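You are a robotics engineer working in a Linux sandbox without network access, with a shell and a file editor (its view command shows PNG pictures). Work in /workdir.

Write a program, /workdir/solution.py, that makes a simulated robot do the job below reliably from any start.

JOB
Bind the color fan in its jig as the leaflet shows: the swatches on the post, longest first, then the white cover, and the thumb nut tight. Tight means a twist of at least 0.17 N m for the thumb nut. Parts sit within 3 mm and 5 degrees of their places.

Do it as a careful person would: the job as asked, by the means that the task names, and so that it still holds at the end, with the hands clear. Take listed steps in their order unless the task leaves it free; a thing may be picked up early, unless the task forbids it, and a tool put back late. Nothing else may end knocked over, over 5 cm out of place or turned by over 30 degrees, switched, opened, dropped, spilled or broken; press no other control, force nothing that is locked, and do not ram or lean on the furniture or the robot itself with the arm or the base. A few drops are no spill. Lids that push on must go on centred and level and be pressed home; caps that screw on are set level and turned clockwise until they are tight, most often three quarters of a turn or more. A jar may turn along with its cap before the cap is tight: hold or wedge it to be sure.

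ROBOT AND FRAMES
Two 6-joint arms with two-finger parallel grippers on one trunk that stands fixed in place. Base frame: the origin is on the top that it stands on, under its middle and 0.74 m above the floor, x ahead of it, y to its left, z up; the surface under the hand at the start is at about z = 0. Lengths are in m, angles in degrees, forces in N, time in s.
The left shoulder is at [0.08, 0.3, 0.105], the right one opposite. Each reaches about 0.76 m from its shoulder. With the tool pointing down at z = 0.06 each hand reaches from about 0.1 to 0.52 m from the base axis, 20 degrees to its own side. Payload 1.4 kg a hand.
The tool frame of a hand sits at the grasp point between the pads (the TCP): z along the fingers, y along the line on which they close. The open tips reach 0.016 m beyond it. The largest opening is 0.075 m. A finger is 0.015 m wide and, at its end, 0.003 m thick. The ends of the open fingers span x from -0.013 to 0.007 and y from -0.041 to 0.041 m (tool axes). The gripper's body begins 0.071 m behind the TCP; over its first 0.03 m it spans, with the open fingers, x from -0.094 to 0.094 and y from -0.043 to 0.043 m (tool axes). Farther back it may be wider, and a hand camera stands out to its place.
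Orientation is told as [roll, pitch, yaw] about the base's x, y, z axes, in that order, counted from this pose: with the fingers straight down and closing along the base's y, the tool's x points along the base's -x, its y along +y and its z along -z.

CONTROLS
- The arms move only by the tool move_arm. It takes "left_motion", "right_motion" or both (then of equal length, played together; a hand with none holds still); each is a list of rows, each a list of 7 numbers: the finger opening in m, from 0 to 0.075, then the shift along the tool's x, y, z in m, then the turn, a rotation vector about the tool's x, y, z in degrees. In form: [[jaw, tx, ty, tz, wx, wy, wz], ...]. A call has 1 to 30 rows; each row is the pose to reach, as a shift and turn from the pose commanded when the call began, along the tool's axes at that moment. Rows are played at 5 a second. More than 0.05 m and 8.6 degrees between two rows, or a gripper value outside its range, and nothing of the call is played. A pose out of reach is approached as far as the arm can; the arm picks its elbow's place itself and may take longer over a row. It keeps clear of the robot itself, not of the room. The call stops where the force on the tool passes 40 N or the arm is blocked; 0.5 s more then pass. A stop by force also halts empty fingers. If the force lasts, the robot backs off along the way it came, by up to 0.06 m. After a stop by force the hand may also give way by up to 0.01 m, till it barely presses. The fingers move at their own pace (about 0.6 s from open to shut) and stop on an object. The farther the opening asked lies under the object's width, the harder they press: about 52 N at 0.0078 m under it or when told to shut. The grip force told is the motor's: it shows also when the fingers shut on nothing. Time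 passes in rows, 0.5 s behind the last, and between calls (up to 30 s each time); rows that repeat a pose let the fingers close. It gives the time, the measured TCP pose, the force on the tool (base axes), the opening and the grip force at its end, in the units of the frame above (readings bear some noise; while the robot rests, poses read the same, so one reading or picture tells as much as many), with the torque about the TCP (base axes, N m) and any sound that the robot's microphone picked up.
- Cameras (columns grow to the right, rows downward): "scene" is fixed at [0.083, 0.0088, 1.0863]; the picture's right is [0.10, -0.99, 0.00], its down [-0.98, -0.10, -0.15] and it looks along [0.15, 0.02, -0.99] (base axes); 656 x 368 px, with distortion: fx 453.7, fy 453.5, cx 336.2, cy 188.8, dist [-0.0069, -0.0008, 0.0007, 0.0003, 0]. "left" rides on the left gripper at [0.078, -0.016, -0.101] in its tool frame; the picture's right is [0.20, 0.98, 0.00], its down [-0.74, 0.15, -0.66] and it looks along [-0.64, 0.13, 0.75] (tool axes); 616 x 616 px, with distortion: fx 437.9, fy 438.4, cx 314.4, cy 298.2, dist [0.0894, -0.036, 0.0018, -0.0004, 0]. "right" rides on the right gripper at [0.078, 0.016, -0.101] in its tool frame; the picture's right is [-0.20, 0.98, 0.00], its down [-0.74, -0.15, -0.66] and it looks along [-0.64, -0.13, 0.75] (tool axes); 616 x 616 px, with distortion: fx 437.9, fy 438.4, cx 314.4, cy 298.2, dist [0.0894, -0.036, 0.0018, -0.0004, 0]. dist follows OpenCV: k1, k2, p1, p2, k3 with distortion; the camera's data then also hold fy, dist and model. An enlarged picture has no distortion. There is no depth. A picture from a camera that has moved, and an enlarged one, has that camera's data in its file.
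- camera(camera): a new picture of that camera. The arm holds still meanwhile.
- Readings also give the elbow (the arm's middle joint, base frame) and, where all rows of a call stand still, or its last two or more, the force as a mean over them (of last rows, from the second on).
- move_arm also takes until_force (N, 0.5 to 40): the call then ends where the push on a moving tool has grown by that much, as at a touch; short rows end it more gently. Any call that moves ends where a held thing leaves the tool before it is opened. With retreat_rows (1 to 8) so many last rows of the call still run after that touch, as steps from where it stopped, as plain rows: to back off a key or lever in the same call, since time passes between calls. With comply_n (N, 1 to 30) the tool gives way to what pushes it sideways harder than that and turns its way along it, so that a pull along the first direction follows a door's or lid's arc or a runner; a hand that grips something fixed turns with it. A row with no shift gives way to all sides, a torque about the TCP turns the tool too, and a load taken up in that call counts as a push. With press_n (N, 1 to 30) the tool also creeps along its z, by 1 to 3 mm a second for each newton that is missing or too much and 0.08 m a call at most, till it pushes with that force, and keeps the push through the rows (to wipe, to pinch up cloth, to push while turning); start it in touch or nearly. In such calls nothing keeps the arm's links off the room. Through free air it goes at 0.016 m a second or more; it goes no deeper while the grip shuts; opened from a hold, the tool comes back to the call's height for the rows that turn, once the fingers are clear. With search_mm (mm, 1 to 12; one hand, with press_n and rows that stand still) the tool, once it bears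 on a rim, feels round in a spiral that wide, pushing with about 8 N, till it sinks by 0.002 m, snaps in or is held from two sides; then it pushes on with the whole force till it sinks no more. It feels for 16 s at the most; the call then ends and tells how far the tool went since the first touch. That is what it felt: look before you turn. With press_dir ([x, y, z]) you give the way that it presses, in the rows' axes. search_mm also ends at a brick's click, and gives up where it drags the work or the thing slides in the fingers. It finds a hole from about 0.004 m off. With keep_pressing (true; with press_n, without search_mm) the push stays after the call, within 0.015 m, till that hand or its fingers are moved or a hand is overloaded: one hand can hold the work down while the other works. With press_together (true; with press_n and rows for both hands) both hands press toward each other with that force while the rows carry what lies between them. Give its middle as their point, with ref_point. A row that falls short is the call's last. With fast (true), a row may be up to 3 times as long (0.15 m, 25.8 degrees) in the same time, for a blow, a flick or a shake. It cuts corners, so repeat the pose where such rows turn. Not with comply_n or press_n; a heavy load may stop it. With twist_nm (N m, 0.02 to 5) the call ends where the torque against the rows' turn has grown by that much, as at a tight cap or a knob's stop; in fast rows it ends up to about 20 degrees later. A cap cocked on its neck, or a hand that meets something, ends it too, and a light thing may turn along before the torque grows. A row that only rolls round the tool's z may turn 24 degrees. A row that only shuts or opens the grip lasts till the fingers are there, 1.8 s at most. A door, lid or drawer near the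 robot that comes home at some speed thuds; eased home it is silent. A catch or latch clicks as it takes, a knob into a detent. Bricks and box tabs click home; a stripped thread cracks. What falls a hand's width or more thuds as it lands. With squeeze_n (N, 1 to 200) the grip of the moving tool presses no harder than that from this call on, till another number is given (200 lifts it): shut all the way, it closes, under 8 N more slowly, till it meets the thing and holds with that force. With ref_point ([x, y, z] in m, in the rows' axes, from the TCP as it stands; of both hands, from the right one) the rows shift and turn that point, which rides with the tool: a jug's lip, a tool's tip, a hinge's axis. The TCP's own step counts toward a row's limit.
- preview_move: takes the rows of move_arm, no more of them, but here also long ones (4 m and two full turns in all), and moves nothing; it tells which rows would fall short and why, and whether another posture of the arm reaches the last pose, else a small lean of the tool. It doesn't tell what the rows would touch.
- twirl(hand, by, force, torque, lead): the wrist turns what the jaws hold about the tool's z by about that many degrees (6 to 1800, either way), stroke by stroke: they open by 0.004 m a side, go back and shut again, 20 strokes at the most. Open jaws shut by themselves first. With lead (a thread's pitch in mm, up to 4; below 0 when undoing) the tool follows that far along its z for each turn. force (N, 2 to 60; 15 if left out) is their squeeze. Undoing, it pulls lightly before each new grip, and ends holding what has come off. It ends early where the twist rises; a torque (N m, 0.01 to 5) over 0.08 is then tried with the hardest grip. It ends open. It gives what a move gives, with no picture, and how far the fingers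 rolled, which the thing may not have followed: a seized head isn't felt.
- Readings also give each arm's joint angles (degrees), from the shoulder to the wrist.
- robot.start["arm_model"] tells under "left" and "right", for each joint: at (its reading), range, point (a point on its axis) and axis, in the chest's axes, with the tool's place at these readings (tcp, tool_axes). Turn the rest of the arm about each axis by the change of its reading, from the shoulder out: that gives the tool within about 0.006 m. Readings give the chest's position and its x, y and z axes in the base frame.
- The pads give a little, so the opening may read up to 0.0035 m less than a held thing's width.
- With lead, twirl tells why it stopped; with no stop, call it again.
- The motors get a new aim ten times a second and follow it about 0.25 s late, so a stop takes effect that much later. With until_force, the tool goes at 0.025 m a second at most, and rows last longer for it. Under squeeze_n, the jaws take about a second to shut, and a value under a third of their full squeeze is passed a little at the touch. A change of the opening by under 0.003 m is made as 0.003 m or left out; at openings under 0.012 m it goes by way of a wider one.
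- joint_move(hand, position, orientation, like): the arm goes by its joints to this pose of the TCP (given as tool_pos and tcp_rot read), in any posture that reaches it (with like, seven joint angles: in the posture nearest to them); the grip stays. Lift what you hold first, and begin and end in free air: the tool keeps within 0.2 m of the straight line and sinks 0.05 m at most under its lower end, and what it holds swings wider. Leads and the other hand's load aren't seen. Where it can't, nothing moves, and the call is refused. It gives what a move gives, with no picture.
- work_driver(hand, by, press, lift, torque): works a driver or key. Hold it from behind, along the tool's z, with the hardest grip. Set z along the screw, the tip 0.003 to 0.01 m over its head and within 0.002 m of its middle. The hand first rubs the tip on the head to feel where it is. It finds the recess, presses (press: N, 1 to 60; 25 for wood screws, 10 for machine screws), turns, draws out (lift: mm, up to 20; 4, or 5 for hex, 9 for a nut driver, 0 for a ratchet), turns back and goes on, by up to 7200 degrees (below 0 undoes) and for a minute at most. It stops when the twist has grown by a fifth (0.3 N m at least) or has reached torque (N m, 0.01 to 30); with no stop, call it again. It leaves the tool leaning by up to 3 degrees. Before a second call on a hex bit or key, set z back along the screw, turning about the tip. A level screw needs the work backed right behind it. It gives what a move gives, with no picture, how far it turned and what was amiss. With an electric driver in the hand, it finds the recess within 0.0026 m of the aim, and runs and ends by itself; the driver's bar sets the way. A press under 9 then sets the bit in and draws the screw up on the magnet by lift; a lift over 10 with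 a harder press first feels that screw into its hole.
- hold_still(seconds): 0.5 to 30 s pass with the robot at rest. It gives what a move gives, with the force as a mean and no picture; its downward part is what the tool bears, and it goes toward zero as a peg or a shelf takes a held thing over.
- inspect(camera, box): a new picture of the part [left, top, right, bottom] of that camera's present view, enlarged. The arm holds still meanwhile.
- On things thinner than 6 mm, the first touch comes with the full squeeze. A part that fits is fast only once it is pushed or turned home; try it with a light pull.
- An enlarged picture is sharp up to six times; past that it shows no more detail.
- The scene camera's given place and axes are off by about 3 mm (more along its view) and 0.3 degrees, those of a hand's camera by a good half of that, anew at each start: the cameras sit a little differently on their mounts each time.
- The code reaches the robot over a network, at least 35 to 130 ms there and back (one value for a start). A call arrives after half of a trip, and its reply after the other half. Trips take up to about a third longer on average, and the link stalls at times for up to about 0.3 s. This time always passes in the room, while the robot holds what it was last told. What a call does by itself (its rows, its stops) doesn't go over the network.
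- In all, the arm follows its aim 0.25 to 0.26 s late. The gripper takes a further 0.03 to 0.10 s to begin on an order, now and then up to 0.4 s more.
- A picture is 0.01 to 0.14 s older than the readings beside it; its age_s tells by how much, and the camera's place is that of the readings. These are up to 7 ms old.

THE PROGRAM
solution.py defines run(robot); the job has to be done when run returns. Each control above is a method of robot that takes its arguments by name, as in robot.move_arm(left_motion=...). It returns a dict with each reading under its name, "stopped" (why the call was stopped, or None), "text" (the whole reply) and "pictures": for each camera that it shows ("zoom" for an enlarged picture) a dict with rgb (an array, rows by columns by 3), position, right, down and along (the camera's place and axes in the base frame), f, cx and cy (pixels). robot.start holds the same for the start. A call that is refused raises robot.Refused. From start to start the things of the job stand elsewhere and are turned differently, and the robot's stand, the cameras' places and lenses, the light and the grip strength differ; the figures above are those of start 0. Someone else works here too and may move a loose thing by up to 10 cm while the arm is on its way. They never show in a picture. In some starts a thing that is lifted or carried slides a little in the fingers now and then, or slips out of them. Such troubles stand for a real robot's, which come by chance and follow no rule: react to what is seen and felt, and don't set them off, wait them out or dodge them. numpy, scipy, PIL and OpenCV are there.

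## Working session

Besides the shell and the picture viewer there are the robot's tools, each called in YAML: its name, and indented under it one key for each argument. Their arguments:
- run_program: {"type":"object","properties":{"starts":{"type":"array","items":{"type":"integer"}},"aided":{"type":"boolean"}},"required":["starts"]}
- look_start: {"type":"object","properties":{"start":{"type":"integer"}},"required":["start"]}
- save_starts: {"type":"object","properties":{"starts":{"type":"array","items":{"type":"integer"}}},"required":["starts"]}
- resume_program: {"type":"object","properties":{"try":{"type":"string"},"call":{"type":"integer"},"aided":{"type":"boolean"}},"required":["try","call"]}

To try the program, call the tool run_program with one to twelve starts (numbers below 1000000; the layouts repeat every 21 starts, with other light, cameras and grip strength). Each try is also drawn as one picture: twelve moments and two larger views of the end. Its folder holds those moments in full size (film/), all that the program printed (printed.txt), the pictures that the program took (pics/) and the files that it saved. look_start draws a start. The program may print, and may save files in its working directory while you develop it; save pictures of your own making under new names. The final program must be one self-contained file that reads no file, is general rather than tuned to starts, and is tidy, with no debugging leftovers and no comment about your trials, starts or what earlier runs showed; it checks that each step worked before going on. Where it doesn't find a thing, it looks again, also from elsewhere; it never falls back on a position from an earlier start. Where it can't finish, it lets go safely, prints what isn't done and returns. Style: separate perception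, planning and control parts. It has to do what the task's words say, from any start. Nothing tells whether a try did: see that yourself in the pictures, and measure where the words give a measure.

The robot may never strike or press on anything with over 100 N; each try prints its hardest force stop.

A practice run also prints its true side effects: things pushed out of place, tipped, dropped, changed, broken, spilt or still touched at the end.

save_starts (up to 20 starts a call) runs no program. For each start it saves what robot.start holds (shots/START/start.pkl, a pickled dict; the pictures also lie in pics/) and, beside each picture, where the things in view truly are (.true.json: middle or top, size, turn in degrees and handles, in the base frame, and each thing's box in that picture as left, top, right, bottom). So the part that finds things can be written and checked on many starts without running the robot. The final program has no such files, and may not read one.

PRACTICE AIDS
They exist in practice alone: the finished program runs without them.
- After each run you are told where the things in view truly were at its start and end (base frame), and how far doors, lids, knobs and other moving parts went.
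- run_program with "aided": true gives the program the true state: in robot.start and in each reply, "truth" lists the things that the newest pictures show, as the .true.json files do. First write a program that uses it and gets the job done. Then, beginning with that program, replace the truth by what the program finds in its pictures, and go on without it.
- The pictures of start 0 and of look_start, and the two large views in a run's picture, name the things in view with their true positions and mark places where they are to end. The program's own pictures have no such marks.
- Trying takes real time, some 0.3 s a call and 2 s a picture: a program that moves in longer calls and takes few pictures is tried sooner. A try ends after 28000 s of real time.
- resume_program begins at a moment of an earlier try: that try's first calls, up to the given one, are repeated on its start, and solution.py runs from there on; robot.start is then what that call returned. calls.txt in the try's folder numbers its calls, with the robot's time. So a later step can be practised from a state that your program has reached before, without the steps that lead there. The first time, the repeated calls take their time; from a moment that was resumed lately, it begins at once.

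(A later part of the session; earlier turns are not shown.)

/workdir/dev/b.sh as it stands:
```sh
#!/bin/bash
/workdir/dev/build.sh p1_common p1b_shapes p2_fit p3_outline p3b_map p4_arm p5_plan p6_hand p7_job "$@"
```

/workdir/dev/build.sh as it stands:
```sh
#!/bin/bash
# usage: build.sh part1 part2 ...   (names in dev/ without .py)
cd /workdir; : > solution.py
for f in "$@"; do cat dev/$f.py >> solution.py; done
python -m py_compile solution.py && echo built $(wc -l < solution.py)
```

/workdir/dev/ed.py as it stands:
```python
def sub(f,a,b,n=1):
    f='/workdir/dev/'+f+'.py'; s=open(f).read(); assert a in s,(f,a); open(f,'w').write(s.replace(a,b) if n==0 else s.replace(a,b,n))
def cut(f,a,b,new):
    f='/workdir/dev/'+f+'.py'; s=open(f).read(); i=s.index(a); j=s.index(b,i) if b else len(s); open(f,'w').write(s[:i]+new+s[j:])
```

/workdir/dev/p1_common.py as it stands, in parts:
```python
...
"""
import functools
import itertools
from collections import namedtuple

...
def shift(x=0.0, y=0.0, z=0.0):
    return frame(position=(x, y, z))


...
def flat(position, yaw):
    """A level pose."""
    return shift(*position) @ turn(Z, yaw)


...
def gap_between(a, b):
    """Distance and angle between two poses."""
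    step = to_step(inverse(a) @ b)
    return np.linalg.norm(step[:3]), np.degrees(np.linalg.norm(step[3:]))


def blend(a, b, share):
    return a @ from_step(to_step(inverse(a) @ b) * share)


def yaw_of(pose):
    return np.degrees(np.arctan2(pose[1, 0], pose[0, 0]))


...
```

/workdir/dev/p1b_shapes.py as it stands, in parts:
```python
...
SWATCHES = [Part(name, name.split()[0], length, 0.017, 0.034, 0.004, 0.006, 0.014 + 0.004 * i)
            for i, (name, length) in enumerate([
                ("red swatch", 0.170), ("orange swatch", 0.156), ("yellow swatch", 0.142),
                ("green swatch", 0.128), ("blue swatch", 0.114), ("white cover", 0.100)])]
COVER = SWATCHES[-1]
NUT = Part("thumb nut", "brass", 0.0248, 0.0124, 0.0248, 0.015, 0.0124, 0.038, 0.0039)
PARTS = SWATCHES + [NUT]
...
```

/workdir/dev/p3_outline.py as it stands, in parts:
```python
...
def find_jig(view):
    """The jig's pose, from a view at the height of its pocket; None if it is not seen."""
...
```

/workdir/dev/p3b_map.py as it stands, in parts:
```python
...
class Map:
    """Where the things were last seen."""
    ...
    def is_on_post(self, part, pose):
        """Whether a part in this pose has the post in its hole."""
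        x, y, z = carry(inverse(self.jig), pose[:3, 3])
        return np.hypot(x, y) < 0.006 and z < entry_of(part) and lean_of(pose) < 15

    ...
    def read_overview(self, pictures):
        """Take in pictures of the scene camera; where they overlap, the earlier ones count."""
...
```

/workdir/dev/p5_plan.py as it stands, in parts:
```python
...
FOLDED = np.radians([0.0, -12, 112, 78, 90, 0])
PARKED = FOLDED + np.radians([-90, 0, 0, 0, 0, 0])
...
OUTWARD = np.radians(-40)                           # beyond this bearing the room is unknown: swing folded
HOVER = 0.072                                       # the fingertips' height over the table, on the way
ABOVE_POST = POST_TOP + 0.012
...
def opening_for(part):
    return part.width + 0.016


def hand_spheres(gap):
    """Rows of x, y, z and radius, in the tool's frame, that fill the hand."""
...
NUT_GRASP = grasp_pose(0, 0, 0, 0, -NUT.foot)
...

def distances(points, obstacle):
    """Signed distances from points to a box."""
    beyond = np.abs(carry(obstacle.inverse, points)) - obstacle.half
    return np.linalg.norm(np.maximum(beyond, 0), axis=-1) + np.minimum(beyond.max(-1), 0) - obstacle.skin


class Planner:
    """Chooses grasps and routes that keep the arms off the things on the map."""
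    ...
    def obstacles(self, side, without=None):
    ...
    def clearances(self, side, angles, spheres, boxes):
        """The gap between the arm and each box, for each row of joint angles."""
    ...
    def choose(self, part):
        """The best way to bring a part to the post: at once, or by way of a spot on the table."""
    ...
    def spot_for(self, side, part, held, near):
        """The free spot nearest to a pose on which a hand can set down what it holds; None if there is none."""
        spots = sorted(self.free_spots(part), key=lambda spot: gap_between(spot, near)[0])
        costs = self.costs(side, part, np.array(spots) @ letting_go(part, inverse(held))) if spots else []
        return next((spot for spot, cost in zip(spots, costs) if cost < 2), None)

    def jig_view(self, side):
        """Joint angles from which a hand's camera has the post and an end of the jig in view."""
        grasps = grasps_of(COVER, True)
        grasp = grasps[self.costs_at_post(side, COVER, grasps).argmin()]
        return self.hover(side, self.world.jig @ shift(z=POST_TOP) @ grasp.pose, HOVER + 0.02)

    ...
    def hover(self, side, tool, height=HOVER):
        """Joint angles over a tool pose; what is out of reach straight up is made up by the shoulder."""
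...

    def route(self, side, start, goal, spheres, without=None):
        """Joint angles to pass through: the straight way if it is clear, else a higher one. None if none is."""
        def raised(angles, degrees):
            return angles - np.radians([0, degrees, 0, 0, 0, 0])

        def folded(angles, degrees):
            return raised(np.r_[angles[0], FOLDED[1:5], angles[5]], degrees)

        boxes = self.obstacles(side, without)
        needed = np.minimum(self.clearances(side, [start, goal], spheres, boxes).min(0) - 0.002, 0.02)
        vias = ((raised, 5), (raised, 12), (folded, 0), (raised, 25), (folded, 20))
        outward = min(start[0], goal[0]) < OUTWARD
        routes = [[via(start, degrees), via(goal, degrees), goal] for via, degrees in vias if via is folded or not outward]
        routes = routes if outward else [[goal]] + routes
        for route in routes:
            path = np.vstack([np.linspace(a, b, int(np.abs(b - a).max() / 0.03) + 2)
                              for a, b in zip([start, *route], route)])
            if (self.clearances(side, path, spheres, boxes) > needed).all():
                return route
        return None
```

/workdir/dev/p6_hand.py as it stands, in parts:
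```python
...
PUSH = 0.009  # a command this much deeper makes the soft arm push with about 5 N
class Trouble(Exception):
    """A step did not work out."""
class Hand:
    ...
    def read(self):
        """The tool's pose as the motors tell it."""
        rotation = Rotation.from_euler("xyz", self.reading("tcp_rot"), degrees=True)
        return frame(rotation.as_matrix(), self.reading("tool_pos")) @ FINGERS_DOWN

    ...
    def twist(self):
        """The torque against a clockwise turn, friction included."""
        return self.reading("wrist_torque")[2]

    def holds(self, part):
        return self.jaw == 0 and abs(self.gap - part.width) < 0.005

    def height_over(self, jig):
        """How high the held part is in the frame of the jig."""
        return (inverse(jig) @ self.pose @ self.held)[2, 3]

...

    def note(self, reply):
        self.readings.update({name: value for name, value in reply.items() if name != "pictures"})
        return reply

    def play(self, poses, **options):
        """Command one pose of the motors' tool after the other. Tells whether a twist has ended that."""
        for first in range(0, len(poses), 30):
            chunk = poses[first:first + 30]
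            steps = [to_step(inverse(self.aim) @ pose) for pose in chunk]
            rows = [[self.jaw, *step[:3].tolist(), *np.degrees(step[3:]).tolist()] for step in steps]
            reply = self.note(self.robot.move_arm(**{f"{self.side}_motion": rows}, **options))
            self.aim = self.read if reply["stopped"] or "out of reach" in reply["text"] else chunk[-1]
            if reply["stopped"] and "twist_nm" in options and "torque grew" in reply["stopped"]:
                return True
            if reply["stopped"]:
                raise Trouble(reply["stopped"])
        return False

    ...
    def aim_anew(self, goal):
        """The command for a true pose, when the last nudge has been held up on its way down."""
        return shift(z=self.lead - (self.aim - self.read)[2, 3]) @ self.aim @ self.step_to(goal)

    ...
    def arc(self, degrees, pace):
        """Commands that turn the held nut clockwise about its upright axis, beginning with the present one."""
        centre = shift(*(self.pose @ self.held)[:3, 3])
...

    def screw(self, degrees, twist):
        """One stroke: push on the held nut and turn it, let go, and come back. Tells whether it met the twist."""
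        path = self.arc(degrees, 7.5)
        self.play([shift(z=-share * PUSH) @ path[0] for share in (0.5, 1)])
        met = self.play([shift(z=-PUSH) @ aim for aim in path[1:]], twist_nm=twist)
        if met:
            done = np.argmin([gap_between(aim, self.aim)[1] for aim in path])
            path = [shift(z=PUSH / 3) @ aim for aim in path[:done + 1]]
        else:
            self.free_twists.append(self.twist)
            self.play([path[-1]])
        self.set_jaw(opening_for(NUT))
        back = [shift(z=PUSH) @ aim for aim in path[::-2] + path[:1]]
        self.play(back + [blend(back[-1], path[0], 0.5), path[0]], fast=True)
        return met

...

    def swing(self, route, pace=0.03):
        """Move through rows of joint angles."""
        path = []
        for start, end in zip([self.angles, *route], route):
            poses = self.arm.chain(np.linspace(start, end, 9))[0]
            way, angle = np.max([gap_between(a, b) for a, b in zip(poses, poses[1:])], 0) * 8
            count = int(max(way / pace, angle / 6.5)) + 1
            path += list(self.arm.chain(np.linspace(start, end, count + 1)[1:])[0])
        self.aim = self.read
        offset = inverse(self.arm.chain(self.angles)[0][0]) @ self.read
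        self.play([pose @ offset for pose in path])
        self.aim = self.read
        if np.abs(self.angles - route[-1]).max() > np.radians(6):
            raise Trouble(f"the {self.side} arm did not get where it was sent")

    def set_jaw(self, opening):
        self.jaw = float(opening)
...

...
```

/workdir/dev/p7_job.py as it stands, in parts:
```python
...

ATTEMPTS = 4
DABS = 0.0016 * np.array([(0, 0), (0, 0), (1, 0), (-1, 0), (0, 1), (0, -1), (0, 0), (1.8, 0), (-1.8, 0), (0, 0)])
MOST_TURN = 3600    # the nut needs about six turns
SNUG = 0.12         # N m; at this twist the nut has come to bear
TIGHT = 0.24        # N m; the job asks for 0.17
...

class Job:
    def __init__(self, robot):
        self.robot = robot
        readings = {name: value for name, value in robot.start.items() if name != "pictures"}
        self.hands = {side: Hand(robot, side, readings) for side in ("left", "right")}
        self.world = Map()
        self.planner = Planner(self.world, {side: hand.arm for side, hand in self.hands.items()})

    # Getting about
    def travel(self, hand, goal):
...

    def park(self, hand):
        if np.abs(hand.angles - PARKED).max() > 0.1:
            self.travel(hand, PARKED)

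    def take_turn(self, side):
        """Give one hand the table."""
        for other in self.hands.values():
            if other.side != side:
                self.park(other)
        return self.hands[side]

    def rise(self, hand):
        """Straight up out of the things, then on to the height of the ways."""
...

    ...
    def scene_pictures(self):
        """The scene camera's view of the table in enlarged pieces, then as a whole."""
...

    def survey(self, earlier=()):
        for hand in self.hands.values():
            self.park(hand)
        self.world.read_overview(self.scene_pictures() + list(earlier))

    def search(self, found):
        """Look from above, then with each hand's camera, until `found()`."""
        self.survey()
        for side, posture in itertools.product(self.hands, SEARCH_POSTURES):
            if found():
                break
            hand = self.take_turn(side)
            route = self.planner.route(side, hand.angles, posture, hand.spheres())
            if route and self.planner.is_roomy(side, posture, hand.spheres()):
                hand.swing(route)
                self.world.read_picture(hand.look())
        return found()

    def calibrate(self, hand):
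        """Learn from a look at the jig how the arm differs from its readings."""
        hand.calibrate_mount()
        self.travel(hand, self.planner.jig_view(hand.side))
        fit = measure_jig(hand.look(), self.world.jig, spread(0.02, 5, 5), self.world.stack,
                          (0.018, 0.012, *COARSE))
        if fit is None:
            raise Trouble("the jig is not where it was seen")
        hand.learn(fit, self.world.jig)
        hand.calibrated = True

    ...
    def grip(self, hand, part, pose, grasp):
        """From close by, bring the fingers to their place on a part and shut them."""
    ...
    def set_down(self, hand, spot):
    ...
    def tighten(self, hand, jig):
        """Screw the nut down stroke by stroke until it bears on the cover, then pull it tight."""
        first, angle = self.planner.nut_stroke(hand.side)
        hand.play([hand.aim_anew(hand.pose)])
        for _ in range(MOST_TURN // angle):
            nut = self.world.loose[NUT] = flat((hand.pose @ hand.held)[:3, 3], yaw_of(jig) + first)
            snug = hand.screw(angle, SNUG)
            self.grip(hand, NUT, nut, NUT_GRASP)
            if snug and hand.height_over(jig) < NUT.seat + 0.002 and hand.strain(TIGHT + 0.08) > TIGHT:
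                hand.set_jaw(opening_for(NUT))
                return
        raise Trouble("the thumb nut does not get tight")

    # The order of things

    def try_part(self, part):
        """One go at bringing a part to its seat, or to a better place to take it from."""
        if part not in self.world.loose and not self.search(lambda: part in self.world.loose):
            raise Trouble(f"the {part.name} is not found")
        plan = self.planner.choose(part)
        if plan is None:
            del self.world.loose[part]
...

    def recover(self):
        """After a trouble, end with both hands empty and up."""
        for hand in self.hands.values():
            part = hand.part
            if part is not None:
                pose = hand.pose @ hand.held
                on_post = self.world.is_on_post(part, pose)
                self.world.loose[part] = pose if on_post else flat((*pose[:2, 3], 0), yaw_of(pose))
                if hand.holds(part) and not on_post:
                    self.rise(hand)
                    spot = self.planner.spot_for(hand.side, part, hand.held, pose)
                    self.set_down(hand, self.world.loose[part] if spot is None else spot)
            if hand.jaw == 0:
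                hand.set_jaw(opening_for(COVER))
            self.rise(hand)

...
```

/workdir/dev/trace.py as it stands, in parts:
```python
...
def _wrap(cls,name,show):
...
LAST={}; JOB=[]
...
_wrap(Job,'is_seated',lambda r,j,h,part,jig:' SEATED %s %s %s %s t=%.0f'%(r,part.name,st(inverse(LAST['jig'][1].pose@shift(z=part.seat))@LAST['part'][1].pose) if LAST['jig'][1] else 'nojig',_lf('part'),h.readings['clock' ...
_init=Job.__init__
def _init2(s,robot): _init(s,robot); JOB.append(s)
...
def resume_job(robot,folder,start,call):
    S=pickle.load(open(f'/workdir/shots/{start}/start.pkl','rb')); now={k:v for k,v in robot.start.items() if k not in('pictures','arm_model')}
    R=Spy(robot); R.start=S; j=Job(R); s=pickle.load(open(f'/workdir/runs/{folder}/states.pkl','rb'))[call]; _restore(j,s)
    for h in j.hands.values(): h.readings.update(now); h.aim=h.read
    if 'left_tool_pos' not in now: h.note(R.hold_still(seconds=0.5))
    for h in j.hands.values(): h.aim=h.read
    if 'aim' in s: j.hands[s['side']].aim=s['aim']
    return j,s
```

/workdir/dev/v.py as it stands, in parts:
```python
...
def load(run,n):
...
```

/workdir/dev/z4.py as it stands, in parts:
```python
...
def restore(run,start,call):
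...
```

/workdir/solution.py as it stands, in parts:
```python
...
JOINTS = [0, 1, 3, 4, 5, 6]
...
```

```bash
cd /workdir; cat > /tmp/a.py <<'E'
exec(open('/workdir/dev/ed.py').read())
cut('p5_plan','    def route(self, side, start, goal','        return None\n','''    def route(self, side, start, goal, spheres, without=None):
        """Joint angles to pass through on the shortest clear way by higher postures. None if there is none."""
        boxes = self.obstacles(side, without)
        needed = np.minimum(self.clearances(side, [start, goal], spheres, boxes).min(0) - 0.002, 0.02)
        stops = [start, goal] + [raised(end, degrees) for end in (start, goal) for degrees in (5, 12, 25)]
        first_folded = len(stops)
        stops += [raised(np.r_[bearing, FOLDED[1:5], end[5]], degrees) for end in (start, goal)
                  for bearing in (end[0], np.clip(end[0], OUTWARD, INWARD)) for degrees in (0, 20)]
        lengths = np.abs(np.array(stops)[:, None] - stops).max(2)

        @functools.lru_cache(None)
        def is_clear(a, b):
            bearings = stops[a][0], stops[b][0]
            if min(bearings) < OUTWARD and np.ptp(bearings) > 0.01 and min(a, b) < first_folded:
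                return False
            path = np.linspace(stops[a], stops[b], int(lengths[a, b] / 0.03) + 2)
            return (self.clearances(side, path, spheres, boxes) > needed).all()

        ways = [(0, *vias, 1) for count in range(5) for vias in itertools.permutations(range(2, len(stops)), count)]
        for way in sorted(ways, key=lambda way: sum(lengths[leg] + 0.1 for leg in zip(way, way[1:]))):
            if all(is_clear(*leg) for leg in zip(way, way[1:])):
                return [stops[i] for i in way[1:]]
''')
sub('p5_plan','HOVER = 0.072 ','INWARD = np.radians(35)                             # beyond this one the folded arm nears the trunk\nHOVER = 0.072 ')
sub('p5_plan','def distances(points','''def raised(angles, degrees):
    """Joint angles with the whole arm tipped up at the shoulder."""
    return angles - np.radians([0, degrees, 0, 0, 0, 0])


def distances(points''')
E
python /tmp/a.py; cat dev/ed.py; tail -32 dev/p5_plan.py; sed -n 105,164p runs/020_start0/log.txt | grep -v follow | cut -c1-170 | tail -24
```

```text
def sub(f,a,b,n=1):
    f='/workdir/dev/'+f+'.py'; s=open(f).read(); assert a in s,(f,a); open(f,'w').write(s.replace(a,b) if n==0 else s.replace(a,b,n))
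def cut(f,a,b,new):
    f='/workdir/dev/'+f+'.py'; s=open(f).read(); i=s.index(a); j=s.index(b,i) if b else len(s); open(f,'w').write(s[:i]+new+s[j:])
        rise = max(height - carry(tool, TIP * Z)[2], 0.01)
        shares = np.linspace(1, 0, 6)
        angles, room = arm.solve([shift(z=share * rise) @ tool for share in shares])
        best = np.argmax(np.minimum(room, 2) + 1e-3 * shares)
        angles[best, 1] -= (1 - shares[best]) * rise / np.hypot(*(tool[:2, 3] - arm.base[:2]))
        return angles[best]

    def route(self, side, start, goal, spheres, without=None):
        """Joint angles to pass through on the shortest clear way by higher postures. None if there is none."""
        boxes = self.obstacles(side, without)
        needed = np.minimum(self.clearances(side, [start, goal], spheres, boxes).min(0) - 0.002, 0.02)
        stops = [start, goal] + [raised(end, degrees) for end in (start, goal) for degrees in (5, 12, 25)]
        first_folded = len(stops)
        stops += [raised(np.r_[bearing, FOLDED[1:5], end[5]], degrees) for end in (start, goal)
                  for bearing in (end[0], np.clip(end[0], OUTWARD, INWARD)) for degrees in (0, 20)]
        lengths = np.abs(np.array(stops)[:, None] - stops).max(2)

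        @functools.lru_cache(None)
        def is_clear(a, b):
            bearings = stops[a][0], stops[b][0]
            if min(bearings) < OUTWARD and np.ptp(bearings) > 0.01 and min(a, b) < first_folded:
                return False
            path = np.linspace(stops[a], stops[b], int(lengths[a, b] / 0.03) + 2)
            return (self.clearances(side, path, spheres, boxes) > needed).all()

        ways = [(0, *vias, 1) for count in range(5) for vias in itertools.permutations(range(2, len(stops)), count)]
        for way in sorted(ways, key=lambda way: sum(lengths[leg] + 0.1 for leg in zip(way, way[1:]))):
            if all(is_clear(*leg) for leg in zip(way, way[1:])):
                return [stops[i] for i in way[1:]]
        return None


right_grasp_force: 52.0
right_joint angles: [52.6, 26.2, 0.0, 87.3, 67.5, 89.0, -78.4]
right_elbow: [0.1429, -0.1922, 0.342]
right joints allow a turn about the tool's z of: [200.0, -30.0]
chest position: [0.0001, 0.0001, 0.105]
chest axes: [[1.0, 0.0, 0.0], [0.0, 1.0, 0.0], [0.0, 0.0, 1.0]]
stopped in row 3 (right hand): the torque grew by the amount asked; the commanded pose is now the measured one
  step 0 j6 -77.0 T [-0.04, -0.02, 0.11] F [-1.4, -0.9, 0.7] gap 23.3 []
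  step 1 j6 -74.2 T [0.03, -0.03, 0.19] F [-1.1, -1.6, 0.8] gap 23.3 []
  step 2 j6 -71.4 T [0.04, 0.09, 0.24] F [3.6, 3.4, 0.8] gap 23.3 []
  step 3 j6 -68.9 T [-0.07, 0.04, 0.26] F [0.2, -1.5, -0.2] gap 23.3 []
  step 4 j6 -65.9 T [-0.03, 0.03, 0.28] F [-1.8, -2.0, -0.1] gap 23.3 []
  step 5 j6 -63.3 T [-0.09, 0.07, 0.3] F [0.1, -1.0, -1.0] gap 23.3 []
  step 6 j6 -60.8 T [-0.09, 0.07, 0.3] F [-1.0, -0.7, 0.8] gap 23.3 []
  step 7 j6 -57.9 T [0.0, 0.05, 0.32] F [-0.5, -2.6, -0.2] gap 23.3 []
  step 8 j6 -55.4 T [-0.15, 0.09, 0.36] F [-0.8, -1.1, 1.1] gap 23.3 []
  step 9 j6 -52.8 T [-0.11, 0.12, 0.39] F [1.3, 0.8, 0.4] gap 23.3 []
  step 10 j6 -50.5 T [-0.16, 0.1, 0.4] F [0.5, 0.4, 0.3] gap 23.3 []
  step 11 j6 -47.4 T [-0.11, 0.08, 0.45] F [1.9, 1.2, 1.2] gap 23.3 []
  step 12 j6 -44.8 T [-0.13, 0.11, 0.48] F [2.5, 1.7, 0.5] gap 23.3 []
  step 13 j6 -42.6 T [-0.13, 0.07, 0.47] F [0.4, 0.6, 0.3] gap 23.3 []
#338 end nut [-0.1  0.1 37.5] l1.1 0.90 intool [ 0.9 -0.3 20.6] F [0.4, 0.6, 0.3] T 0.47 j6 -43
#340 opened nut [-0.2  0.1 37.1] l0.6 0.93 intool [ 0.4 -1.6 20.8] F [0.5, 1.6, 0.2] T 0.1 j6 -40
 SEATED True thumb nut [ -0.06   0.13  -0.84 | -0.14 -0.45 -0.01] p93 0.94 br 19/19 en 36/36 ho 20/24 si 18/20 t=524
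```

```bash
cd /workdir; cat > /tmp/a.py <<'E'
exec(open('/workdir/dev/ed.py').read())
sub('p5_plan','        @functools.lru_cache(None)\n        def is_clear','        def is_clear')
cut('p5_plan','        ways = [(0, *vias, 1)','        return None\n','''        queue, reached = [(0, 0, [0])], set()
        while queue:
            _, length, way = heapq.heappop(queue)
            if way[-1] not in reached and (way == [0] or is_clear(*way[-2:])):
                if way[-1] == 1:
                    return [stops[i] for i in way[1:]]
                reached.add(way[-1])
                for i, further in enumerate(length + lengths[way[-1]] + 0.1):
                    heapq.heappush(queue, (further + lengths[i, 1], further, way + [i]))
''')
sub('p1_common','import functools\n','import functools\nimport heapq\n')
# hand: strokes
cut('p6_hand','    def screw(self, degrees, twist):','    def swing(self','''    def come_back(self, path):
        """Let go of the nut and turn back over it along the commands that it has been turned by."""
        self.set_jaw(opening_for(NUT))
        back = [shift(z=PUSH) @ aim for aim in path[::-2] + path[:1]]
        self.play(back + [blend(back[-1], path[0], 0.5), path[0]], fast=True)

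    def screw(self, degrees, twist):
        """One stroke: push on the held nut and turn it, let go, and come back. Tells whether it met the twist."""
        path = self.arc(degrees, 7.5)
        self.play([shift(z=-share * PUSH) @ path[0] for share in (0.5, 1)])
        met = self.play([shift(z=-PUSH) @ aim for aim in path[1:]], twist_nm=twist)
        if met:
            done = np.argmin([gap_between(aim, self.aim)[1] for aim in path])
            path = [shift(z=PUSH / 3) @ aim for aim in path[:done + 1]]
        else:
            self.free_twists.append(self.twist)
            self.play([path[-1]])
        self.come_back(path)
        return met

    def strain(self, degrees, twist):
        """A stroke in small steps, up to this twist beyond the friction. Gives the twist that was reached."""
        friction = max(0.08, np.median(self.free_twists)) if len(self.free_twists) > 2 else 0.12
        path, reached = self.arc(degrees, 4), [0.0]
        for aim in path[1:]:
            self.play([shift(z=-PUSH / 2) @ aim] * 3)
            reached.append(self.twist - friction)
            if reached[-1] > twist or reached[-1] < max(reached) - 0.12:  # or the fingers slip
                break
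        self.come_back(path[:len(reached)])
        return max(reached)

''')
sub('p6_hand','''            reply = self.note(self.robot.move_arm(**{f"{self.side}_motion": rows}, **options))
''','''            try:
                reply = self.robot.move_arm(**{f"{self.side}_motion": rows}, **options)
            except self.robot.Refused as refusal:
                raise Trouble(f"a move was refused ({refusal})") from refusal
            self.readings.update({name: value for name, value in reply.items() if name != "pictures"})
''')
cut('p6_hand','    def note(self, reply):','    def play(self','')
cut('p7_job','        hand.play([hand.aim_anew(hand.pose)])','    # The order of things','''        hand.play([hand.aim_anew(hand.pose)])
        snug = False
        for _ in range(MOST_TURN // angle):
            nut = self.world.loose[NUT] = flat((hand.pose @ hand.held)[:3, 3], yaw_of(jig) + first)
            if not snug or hand.height_over(jig) > NUT.seat + 0.0025:
                snug = hand.screw(angle, SNUG)
            elif hand.strain(min(angle, 120), TIGHT + 0.08) > TIGHT:
                return
            else:
                snug = False
            self.grip(hand, NUT, nut, NUT_GRASP)
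        raise Trouble("the thumb nut does not get tight")

''')
cut('p7_job','    def recover(self):',None,'''    def free_hands(self):
        """Put down what a trouble has left in a hand, and bring both hands up."""
        for hand in self.hands.values():
            part = hand.part
            if part is not None:
                pose = hand.pose @ hand.held
                on_post = self.world.is_on_post(part, pose)
                self.world.loose[part] = pose if on_post else flat((*pose[:2, 3], 0), yaw_of(pose))
                if hand.holds(part) and not on_post:
                    self.rise(hand)
                    spot = self.planner.spot_for(hand.side, part, hand.held, pose)
                    self.set_down(hand, self.world.loose[part] if spot is None else spot)
            if hand.jaw == 0:
                hand.set_jaw(opening_for(COVER))
            self.rise(hand)

    def persist(self, step, is_done, attempts=ATTEMPTS):
        """Repeat a step, each time from empty hands, until it has had its effect. Tells whether it has."""
        for _ in range(attempts):
            try:
                self.free_hands()
                step()
            except Trouble as trouble:
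                print(f"Trouble: {trouble}.")
            if is_done():
                return True
        return False

    def work(self):
        """Bind the parts in their order, as far as that goes."""
        world = self.world
        if self.persist(self.find_jig, lambda: world.jig is not None, 2):
            for part in PARTS:
                if not self.persist(functools.partial(self.try_part, part), lambda: part in world.stack):
                    break

    def withdraw(self):
        self.persist(self.park_both, lambda: all(hand.jaw and is_parked(hand) for hand in self.hands.values()), 4)


def run(robot):
    job = Job(robot)
    try:
        job.work()
    finally:
        job.withdraw()
    missing = [part.name for part in PARTS if part not in job.world.stack]
    print(f"Not done: {', '.join(missing)}." if missing else "The fan is bound and its nut is tight.")
''')
sub('p7_job','ATTEMPTS = 4','ATTEMPTS = 10')
cut('p7_job','    def park(self, hand):','    def take_turn','''    def park(self, hand):
        if not is_parked(hand):
            self.travel(hand, PARKED)

    def park_both(self):
        for hand in self.hands.values():
            self.park(hand)

''')
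sub('p7_job','class Job:','''def is_parked(hand):
    return np.abs(hand.angles - PARKED).max() < 0.11


class Job:''')
cut('p7_job','    def survey(self, earlier=()):','        for side, posture in','''    def search(self, found, earlier=()):
        """Look from above, then with each hand's camera, until `found()`."""
        self.park_both()
        self.world.read_overview(self.scene_pictures() + list(earlier))
''')
sub('p7_job','    def calibrate(self, hand):','''    def find_jig(self):
        """The first look round: with the arms where they stand, and with them out of the way."""
        self.search(lambda: self.world.jig is not None, self.scene_pictures())

    def calibrate(self, hand):''')
# trace hooks
sub('trace',"_init=Job.__init__","""_wrap(Hand,'screw',lambda r,h,d,t:' #%d screw %d met %s free %s'%(h.robot.n,d,r,h.free_twists[-1:]))
_wrap(Hand,'strain',lambda r,h,d,t:' #%d STRAIN %.2f free %s'%(h.robot.n,r,h.free_twists))
_wrap(Job,'grip',lambda r,j,h,part,pose,g:' gripped z %.1f'%(h.height_over(LAST['J'])*1e3) if part is NUT and 'J' in LAST else None)
_init=Job.__init__""")
sub('trace',"h.note(R.hold_still(seconds=0.5))","h.readings.update(R.hold_still(seconds=0.5))")
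E
python /tmp/a.py; grep -n "note(" dev/p*.py; grep -n functools dev/p*.py; dev/b.sh dbg trace
cat > /tmp/a.py <<'E'
exec(open('/workdir/dev/z4.py').read())
import heapq
W,P,s=restore('020_start3',3,104); t=time.time()
print(np.degrees(P.route('left',np.radians([72.8, 30.4, 78.0, 84.1, 91.9, -15.0]),PARKED,hand_spheres(0.05))).round(),time.time()-t)
W,P,s=restore('020_start0',0,79)
pl=P.choose(SWATCHES[2]); t=time.time()
goal=P.hover('right',W.loose[SWATCHES[2]]@pl.grasp.pose)
print(np.degrees(P.route('right',np.radians([-90.2, -12.3, 112.5, 78.0, 89.6, -0.1]),goal,hand_spheres(0.05))).round(),time.time()-t)
print(np.degrees(P.route('right',np.radians([0.3,26.3,73.2,82.3,89.9,0.4]),PARKED,hand_spheres(0.075))).round(),time.time()-t)
print(np.degrees(P.route('right',goal,P.jig_view('right'),hand_spheres(0.075))).round(),time.time()-t)
E
python /tmp/a.py
```

```text
dev/p1_common.py:7:import functools
dev/p2_fit.py:41:    @functools.cached_property
dev/p7_job.py:347:                if not self.persist(functools.partial(self.try_part, part), lambda: part in world.stack):
built 1965
[[-40. -12. 112.  78.  90.   0.]
 [-90. -12. 112.  78.  90.   0.]
 [-90. -12. 112.  78.  90.   0.]] 0.04680824279785156
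[[-90. -12. 112.  78.  90.  -0.]
 [-40. -12. 112.  78.  90.  -0.]
 [ 70.  40.  58.  75.  84. -29.]] 0.03696584701538086
[[-40. -12. 112.  78.  90.   0.]
 [-90. -12. 112.  78.  90.   0.]
 [-90. -12. 112.  78.  90.   0.]] 0.05527949333190918
[[ 46.  26.  77.  79.  88. -44.]] 0.12219691276550293
```

```bash
cd /workdir; python - <<'E'
import cv2,numpy as np
ims=[cv2.imread(f'shots/{s}/pics/000_scene.png') if __import__('os').path.exists(f'shots/{s}/pics/000_scene.png') else None for s in range(20)]
print([i is not None for i in ims]); import glob; print(glob.glob('shots/0/*'),glob.glob('shots/0/pics/*'))
ims=[cv2.resize(i,(460,258),interpolation=cv2.INTER_AREA) for i in ims if i is not None]
cv2.imwrite('m.png',np.vstack([np.hstack(ims[k:k+4]) for k in range(0,20,4)]))
E
```

```text
[True, True, True, True, True, True, True, True, True, True, True, True, True, True, True, True, True, True, True, True]
['shots/0/start.pkl', 'shots/0/pics'] ['shots/0/pics/000_scene.png', 'shots/0/pics/000_left.json', 'shots/0/pics/000_left.png', 'shots/0/pics/000_scene.json', 'shots/0/pics/000_scene.true.json', 'shots/0/pics/000_right.true.json', 'shots/0/pics/000_right.png', 'shots/0/pics/000_left.true.json', 'shots/0/pics/000_right.json']
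```

View /workdir/m.png

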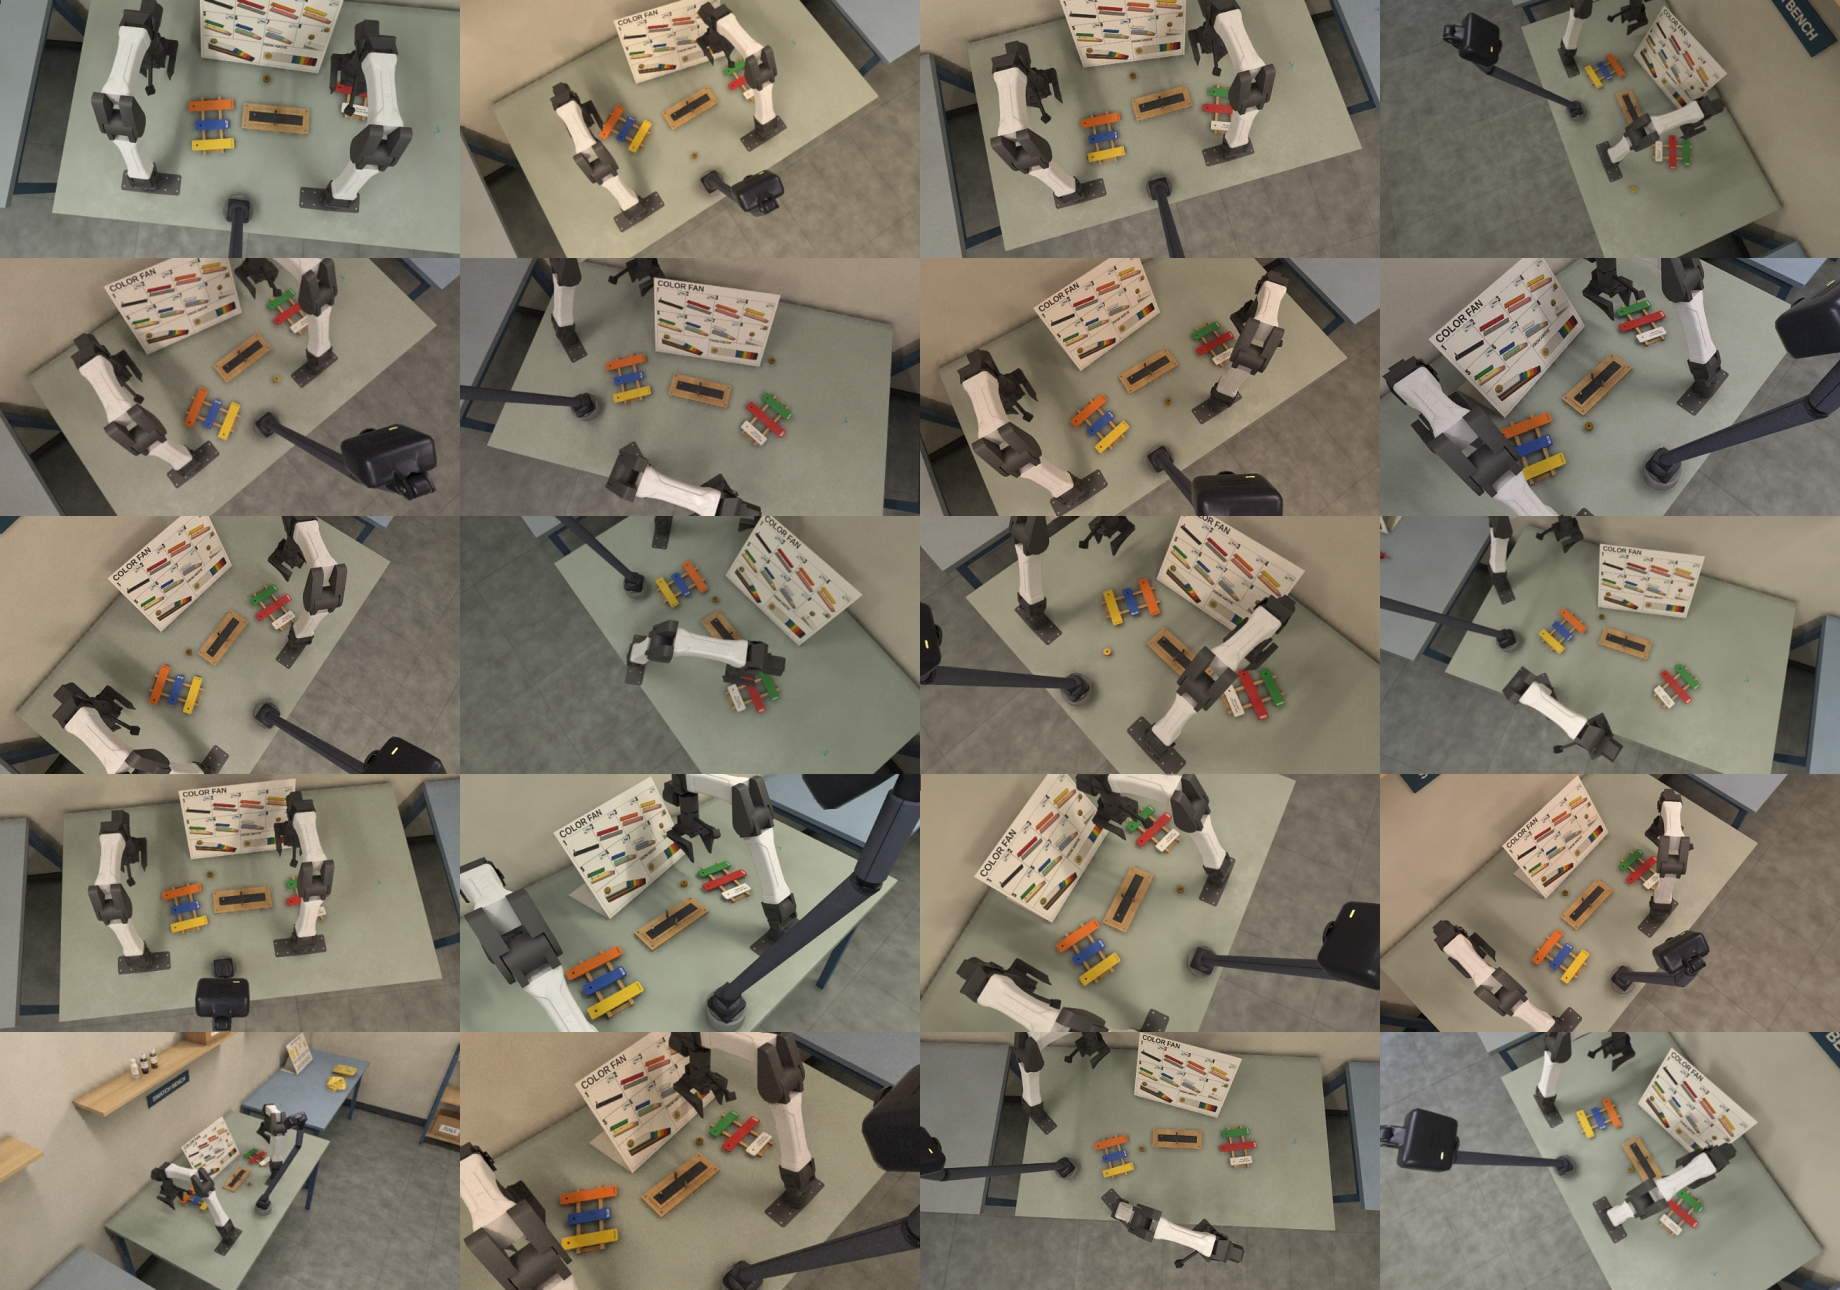

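```bash
cd /workdir; cat > /tmp/a.py <<'E'
exec(open('/workdir/dev/ed.py').read())
sub('p5_plan','''            if min(bearings) < OUTWARD and np.ptp(bearings) > 0.01 and min(a, b) < first_folded:
                return False
''','''            unmapped = self.world.jig is None or min(bearings) < OUTWARD
            if unmapped and np.ptp(bearings) > 0.01 and min(a, b) < first_folded:
                return False
''')
E
python /tmp/a.py; dev/b.sh dbg trace; cat > /tmp/a.py <<'E'
exec(open('/workdir/dev/z4.py').read())
for s in range(20):
    W,P=world(s); S=pickle.load(open(f'/workdir/shots/{s}/start.pkl','rb')); o=str(s)
    P0=Planner(Map(),P.arms)
    for h in('left','right'):
        q=np.radians(np.array(S[h+'_joint angles'])[JOINTS]); r=P0.route(h,q,PARKED,hand_spheres(0.075))
        path=np.vstack([np.linspace(a,b,30) for a,b in zip([q,*r],r)]); c=P.clearances(h,path,hand_spheres(0.075),P.obstacles(h))
        o+=' | %s q0 %.0f n%d min %.0f (start %.0f) box %d'%(h,np.degrees(q[0]),len(r),c.min()*1e3,c[0].min()*1e3,c.min(0).argmin())
    print(o)
E
python /tmp/a.py
```

```text
built 1966
0 | left q0 0 n3 min 89 (start 98) box 2 | right q0 0 n3 min 85 (start 85) box 4
1 | left q0 0 n3 min 82 (start 82) box 23 | right q0 0 n3 min 46 (start 46) box 4
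2 | left q0 0 n3 min 89 (start 97) box 2 | right q0 0 n3 min 78 (start 78) box 4
3 | left q0 0 n3 min 25 (start 25) box 4 | right q0 0 n3 min 89 (start 94) box 3
4 | left q0 0 n3 min 89 (start 102) box 2 | right q0 0 n3 min 22 (start 22) box 4
5 | left q0 0 n3 min 3 (start 3) box 4 | right q0 -53 n3 min 88 (start 104) box 3
6 | left q0 0 n3 min 89 (start 99) box 2 | right q0 -55 n3 min 88 (start 89) box 3
7 | left q0 0 n3 min 71 (start 71) box 4 | right q0 0 n3 min 88 (start 88) box 22
8 | left q0 0 n3 min 86 (start 86) box 23 | right q0 -44 n3 min 88 (start 89) box 3
9 | left q0 0 n3 min -14 (start -14) box 4 | right q0 0 n3 min 89 (start 92) box 3
10 | left q0 0 n3 min 89 (start 101) box 2 | right q0 0 n3 min 87 (start 87) box 22
11 | left q0 0 n3 min 89 (start 99) box 2 | right q0 -57 n3 min 88 (start 108) box 3
12 | left q0 0 n3 min 89 (start 101) box 2 | right q0 0 n3 min 61 (start 61) box 4
13 | left q0 0 n3 min 80 (start 80) box 23 | right q0 0 n3 min 89 (start 89) box 25
14 | left q0 0 n3 min 89 (start 97) box 2 | right q0 0 n3 min 87 (start 87) box 4
15 | left q0 0 n3 min 89 (start 98) box 2 | right q0 -52 n3 min 88 (start 91) box 3
16 | left q0 0 n3 min 89 (start 96) box 2 | right q0 -49 n3 min 88 (start 88) box 3
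17 | left q0 0 n3 min 82 (start 82) box 24 | right q0 0 n3 min 70 (start 70) box 4
18 | left q0 0 n3 min 89 (start 96) box 2 | right q0 -62 n3 min 88 (start 103) box 3
19 | left q0 0 n3 min 89 (start 101) box 2 | right q0 0 n3 min 89 (start 92) box 3
```

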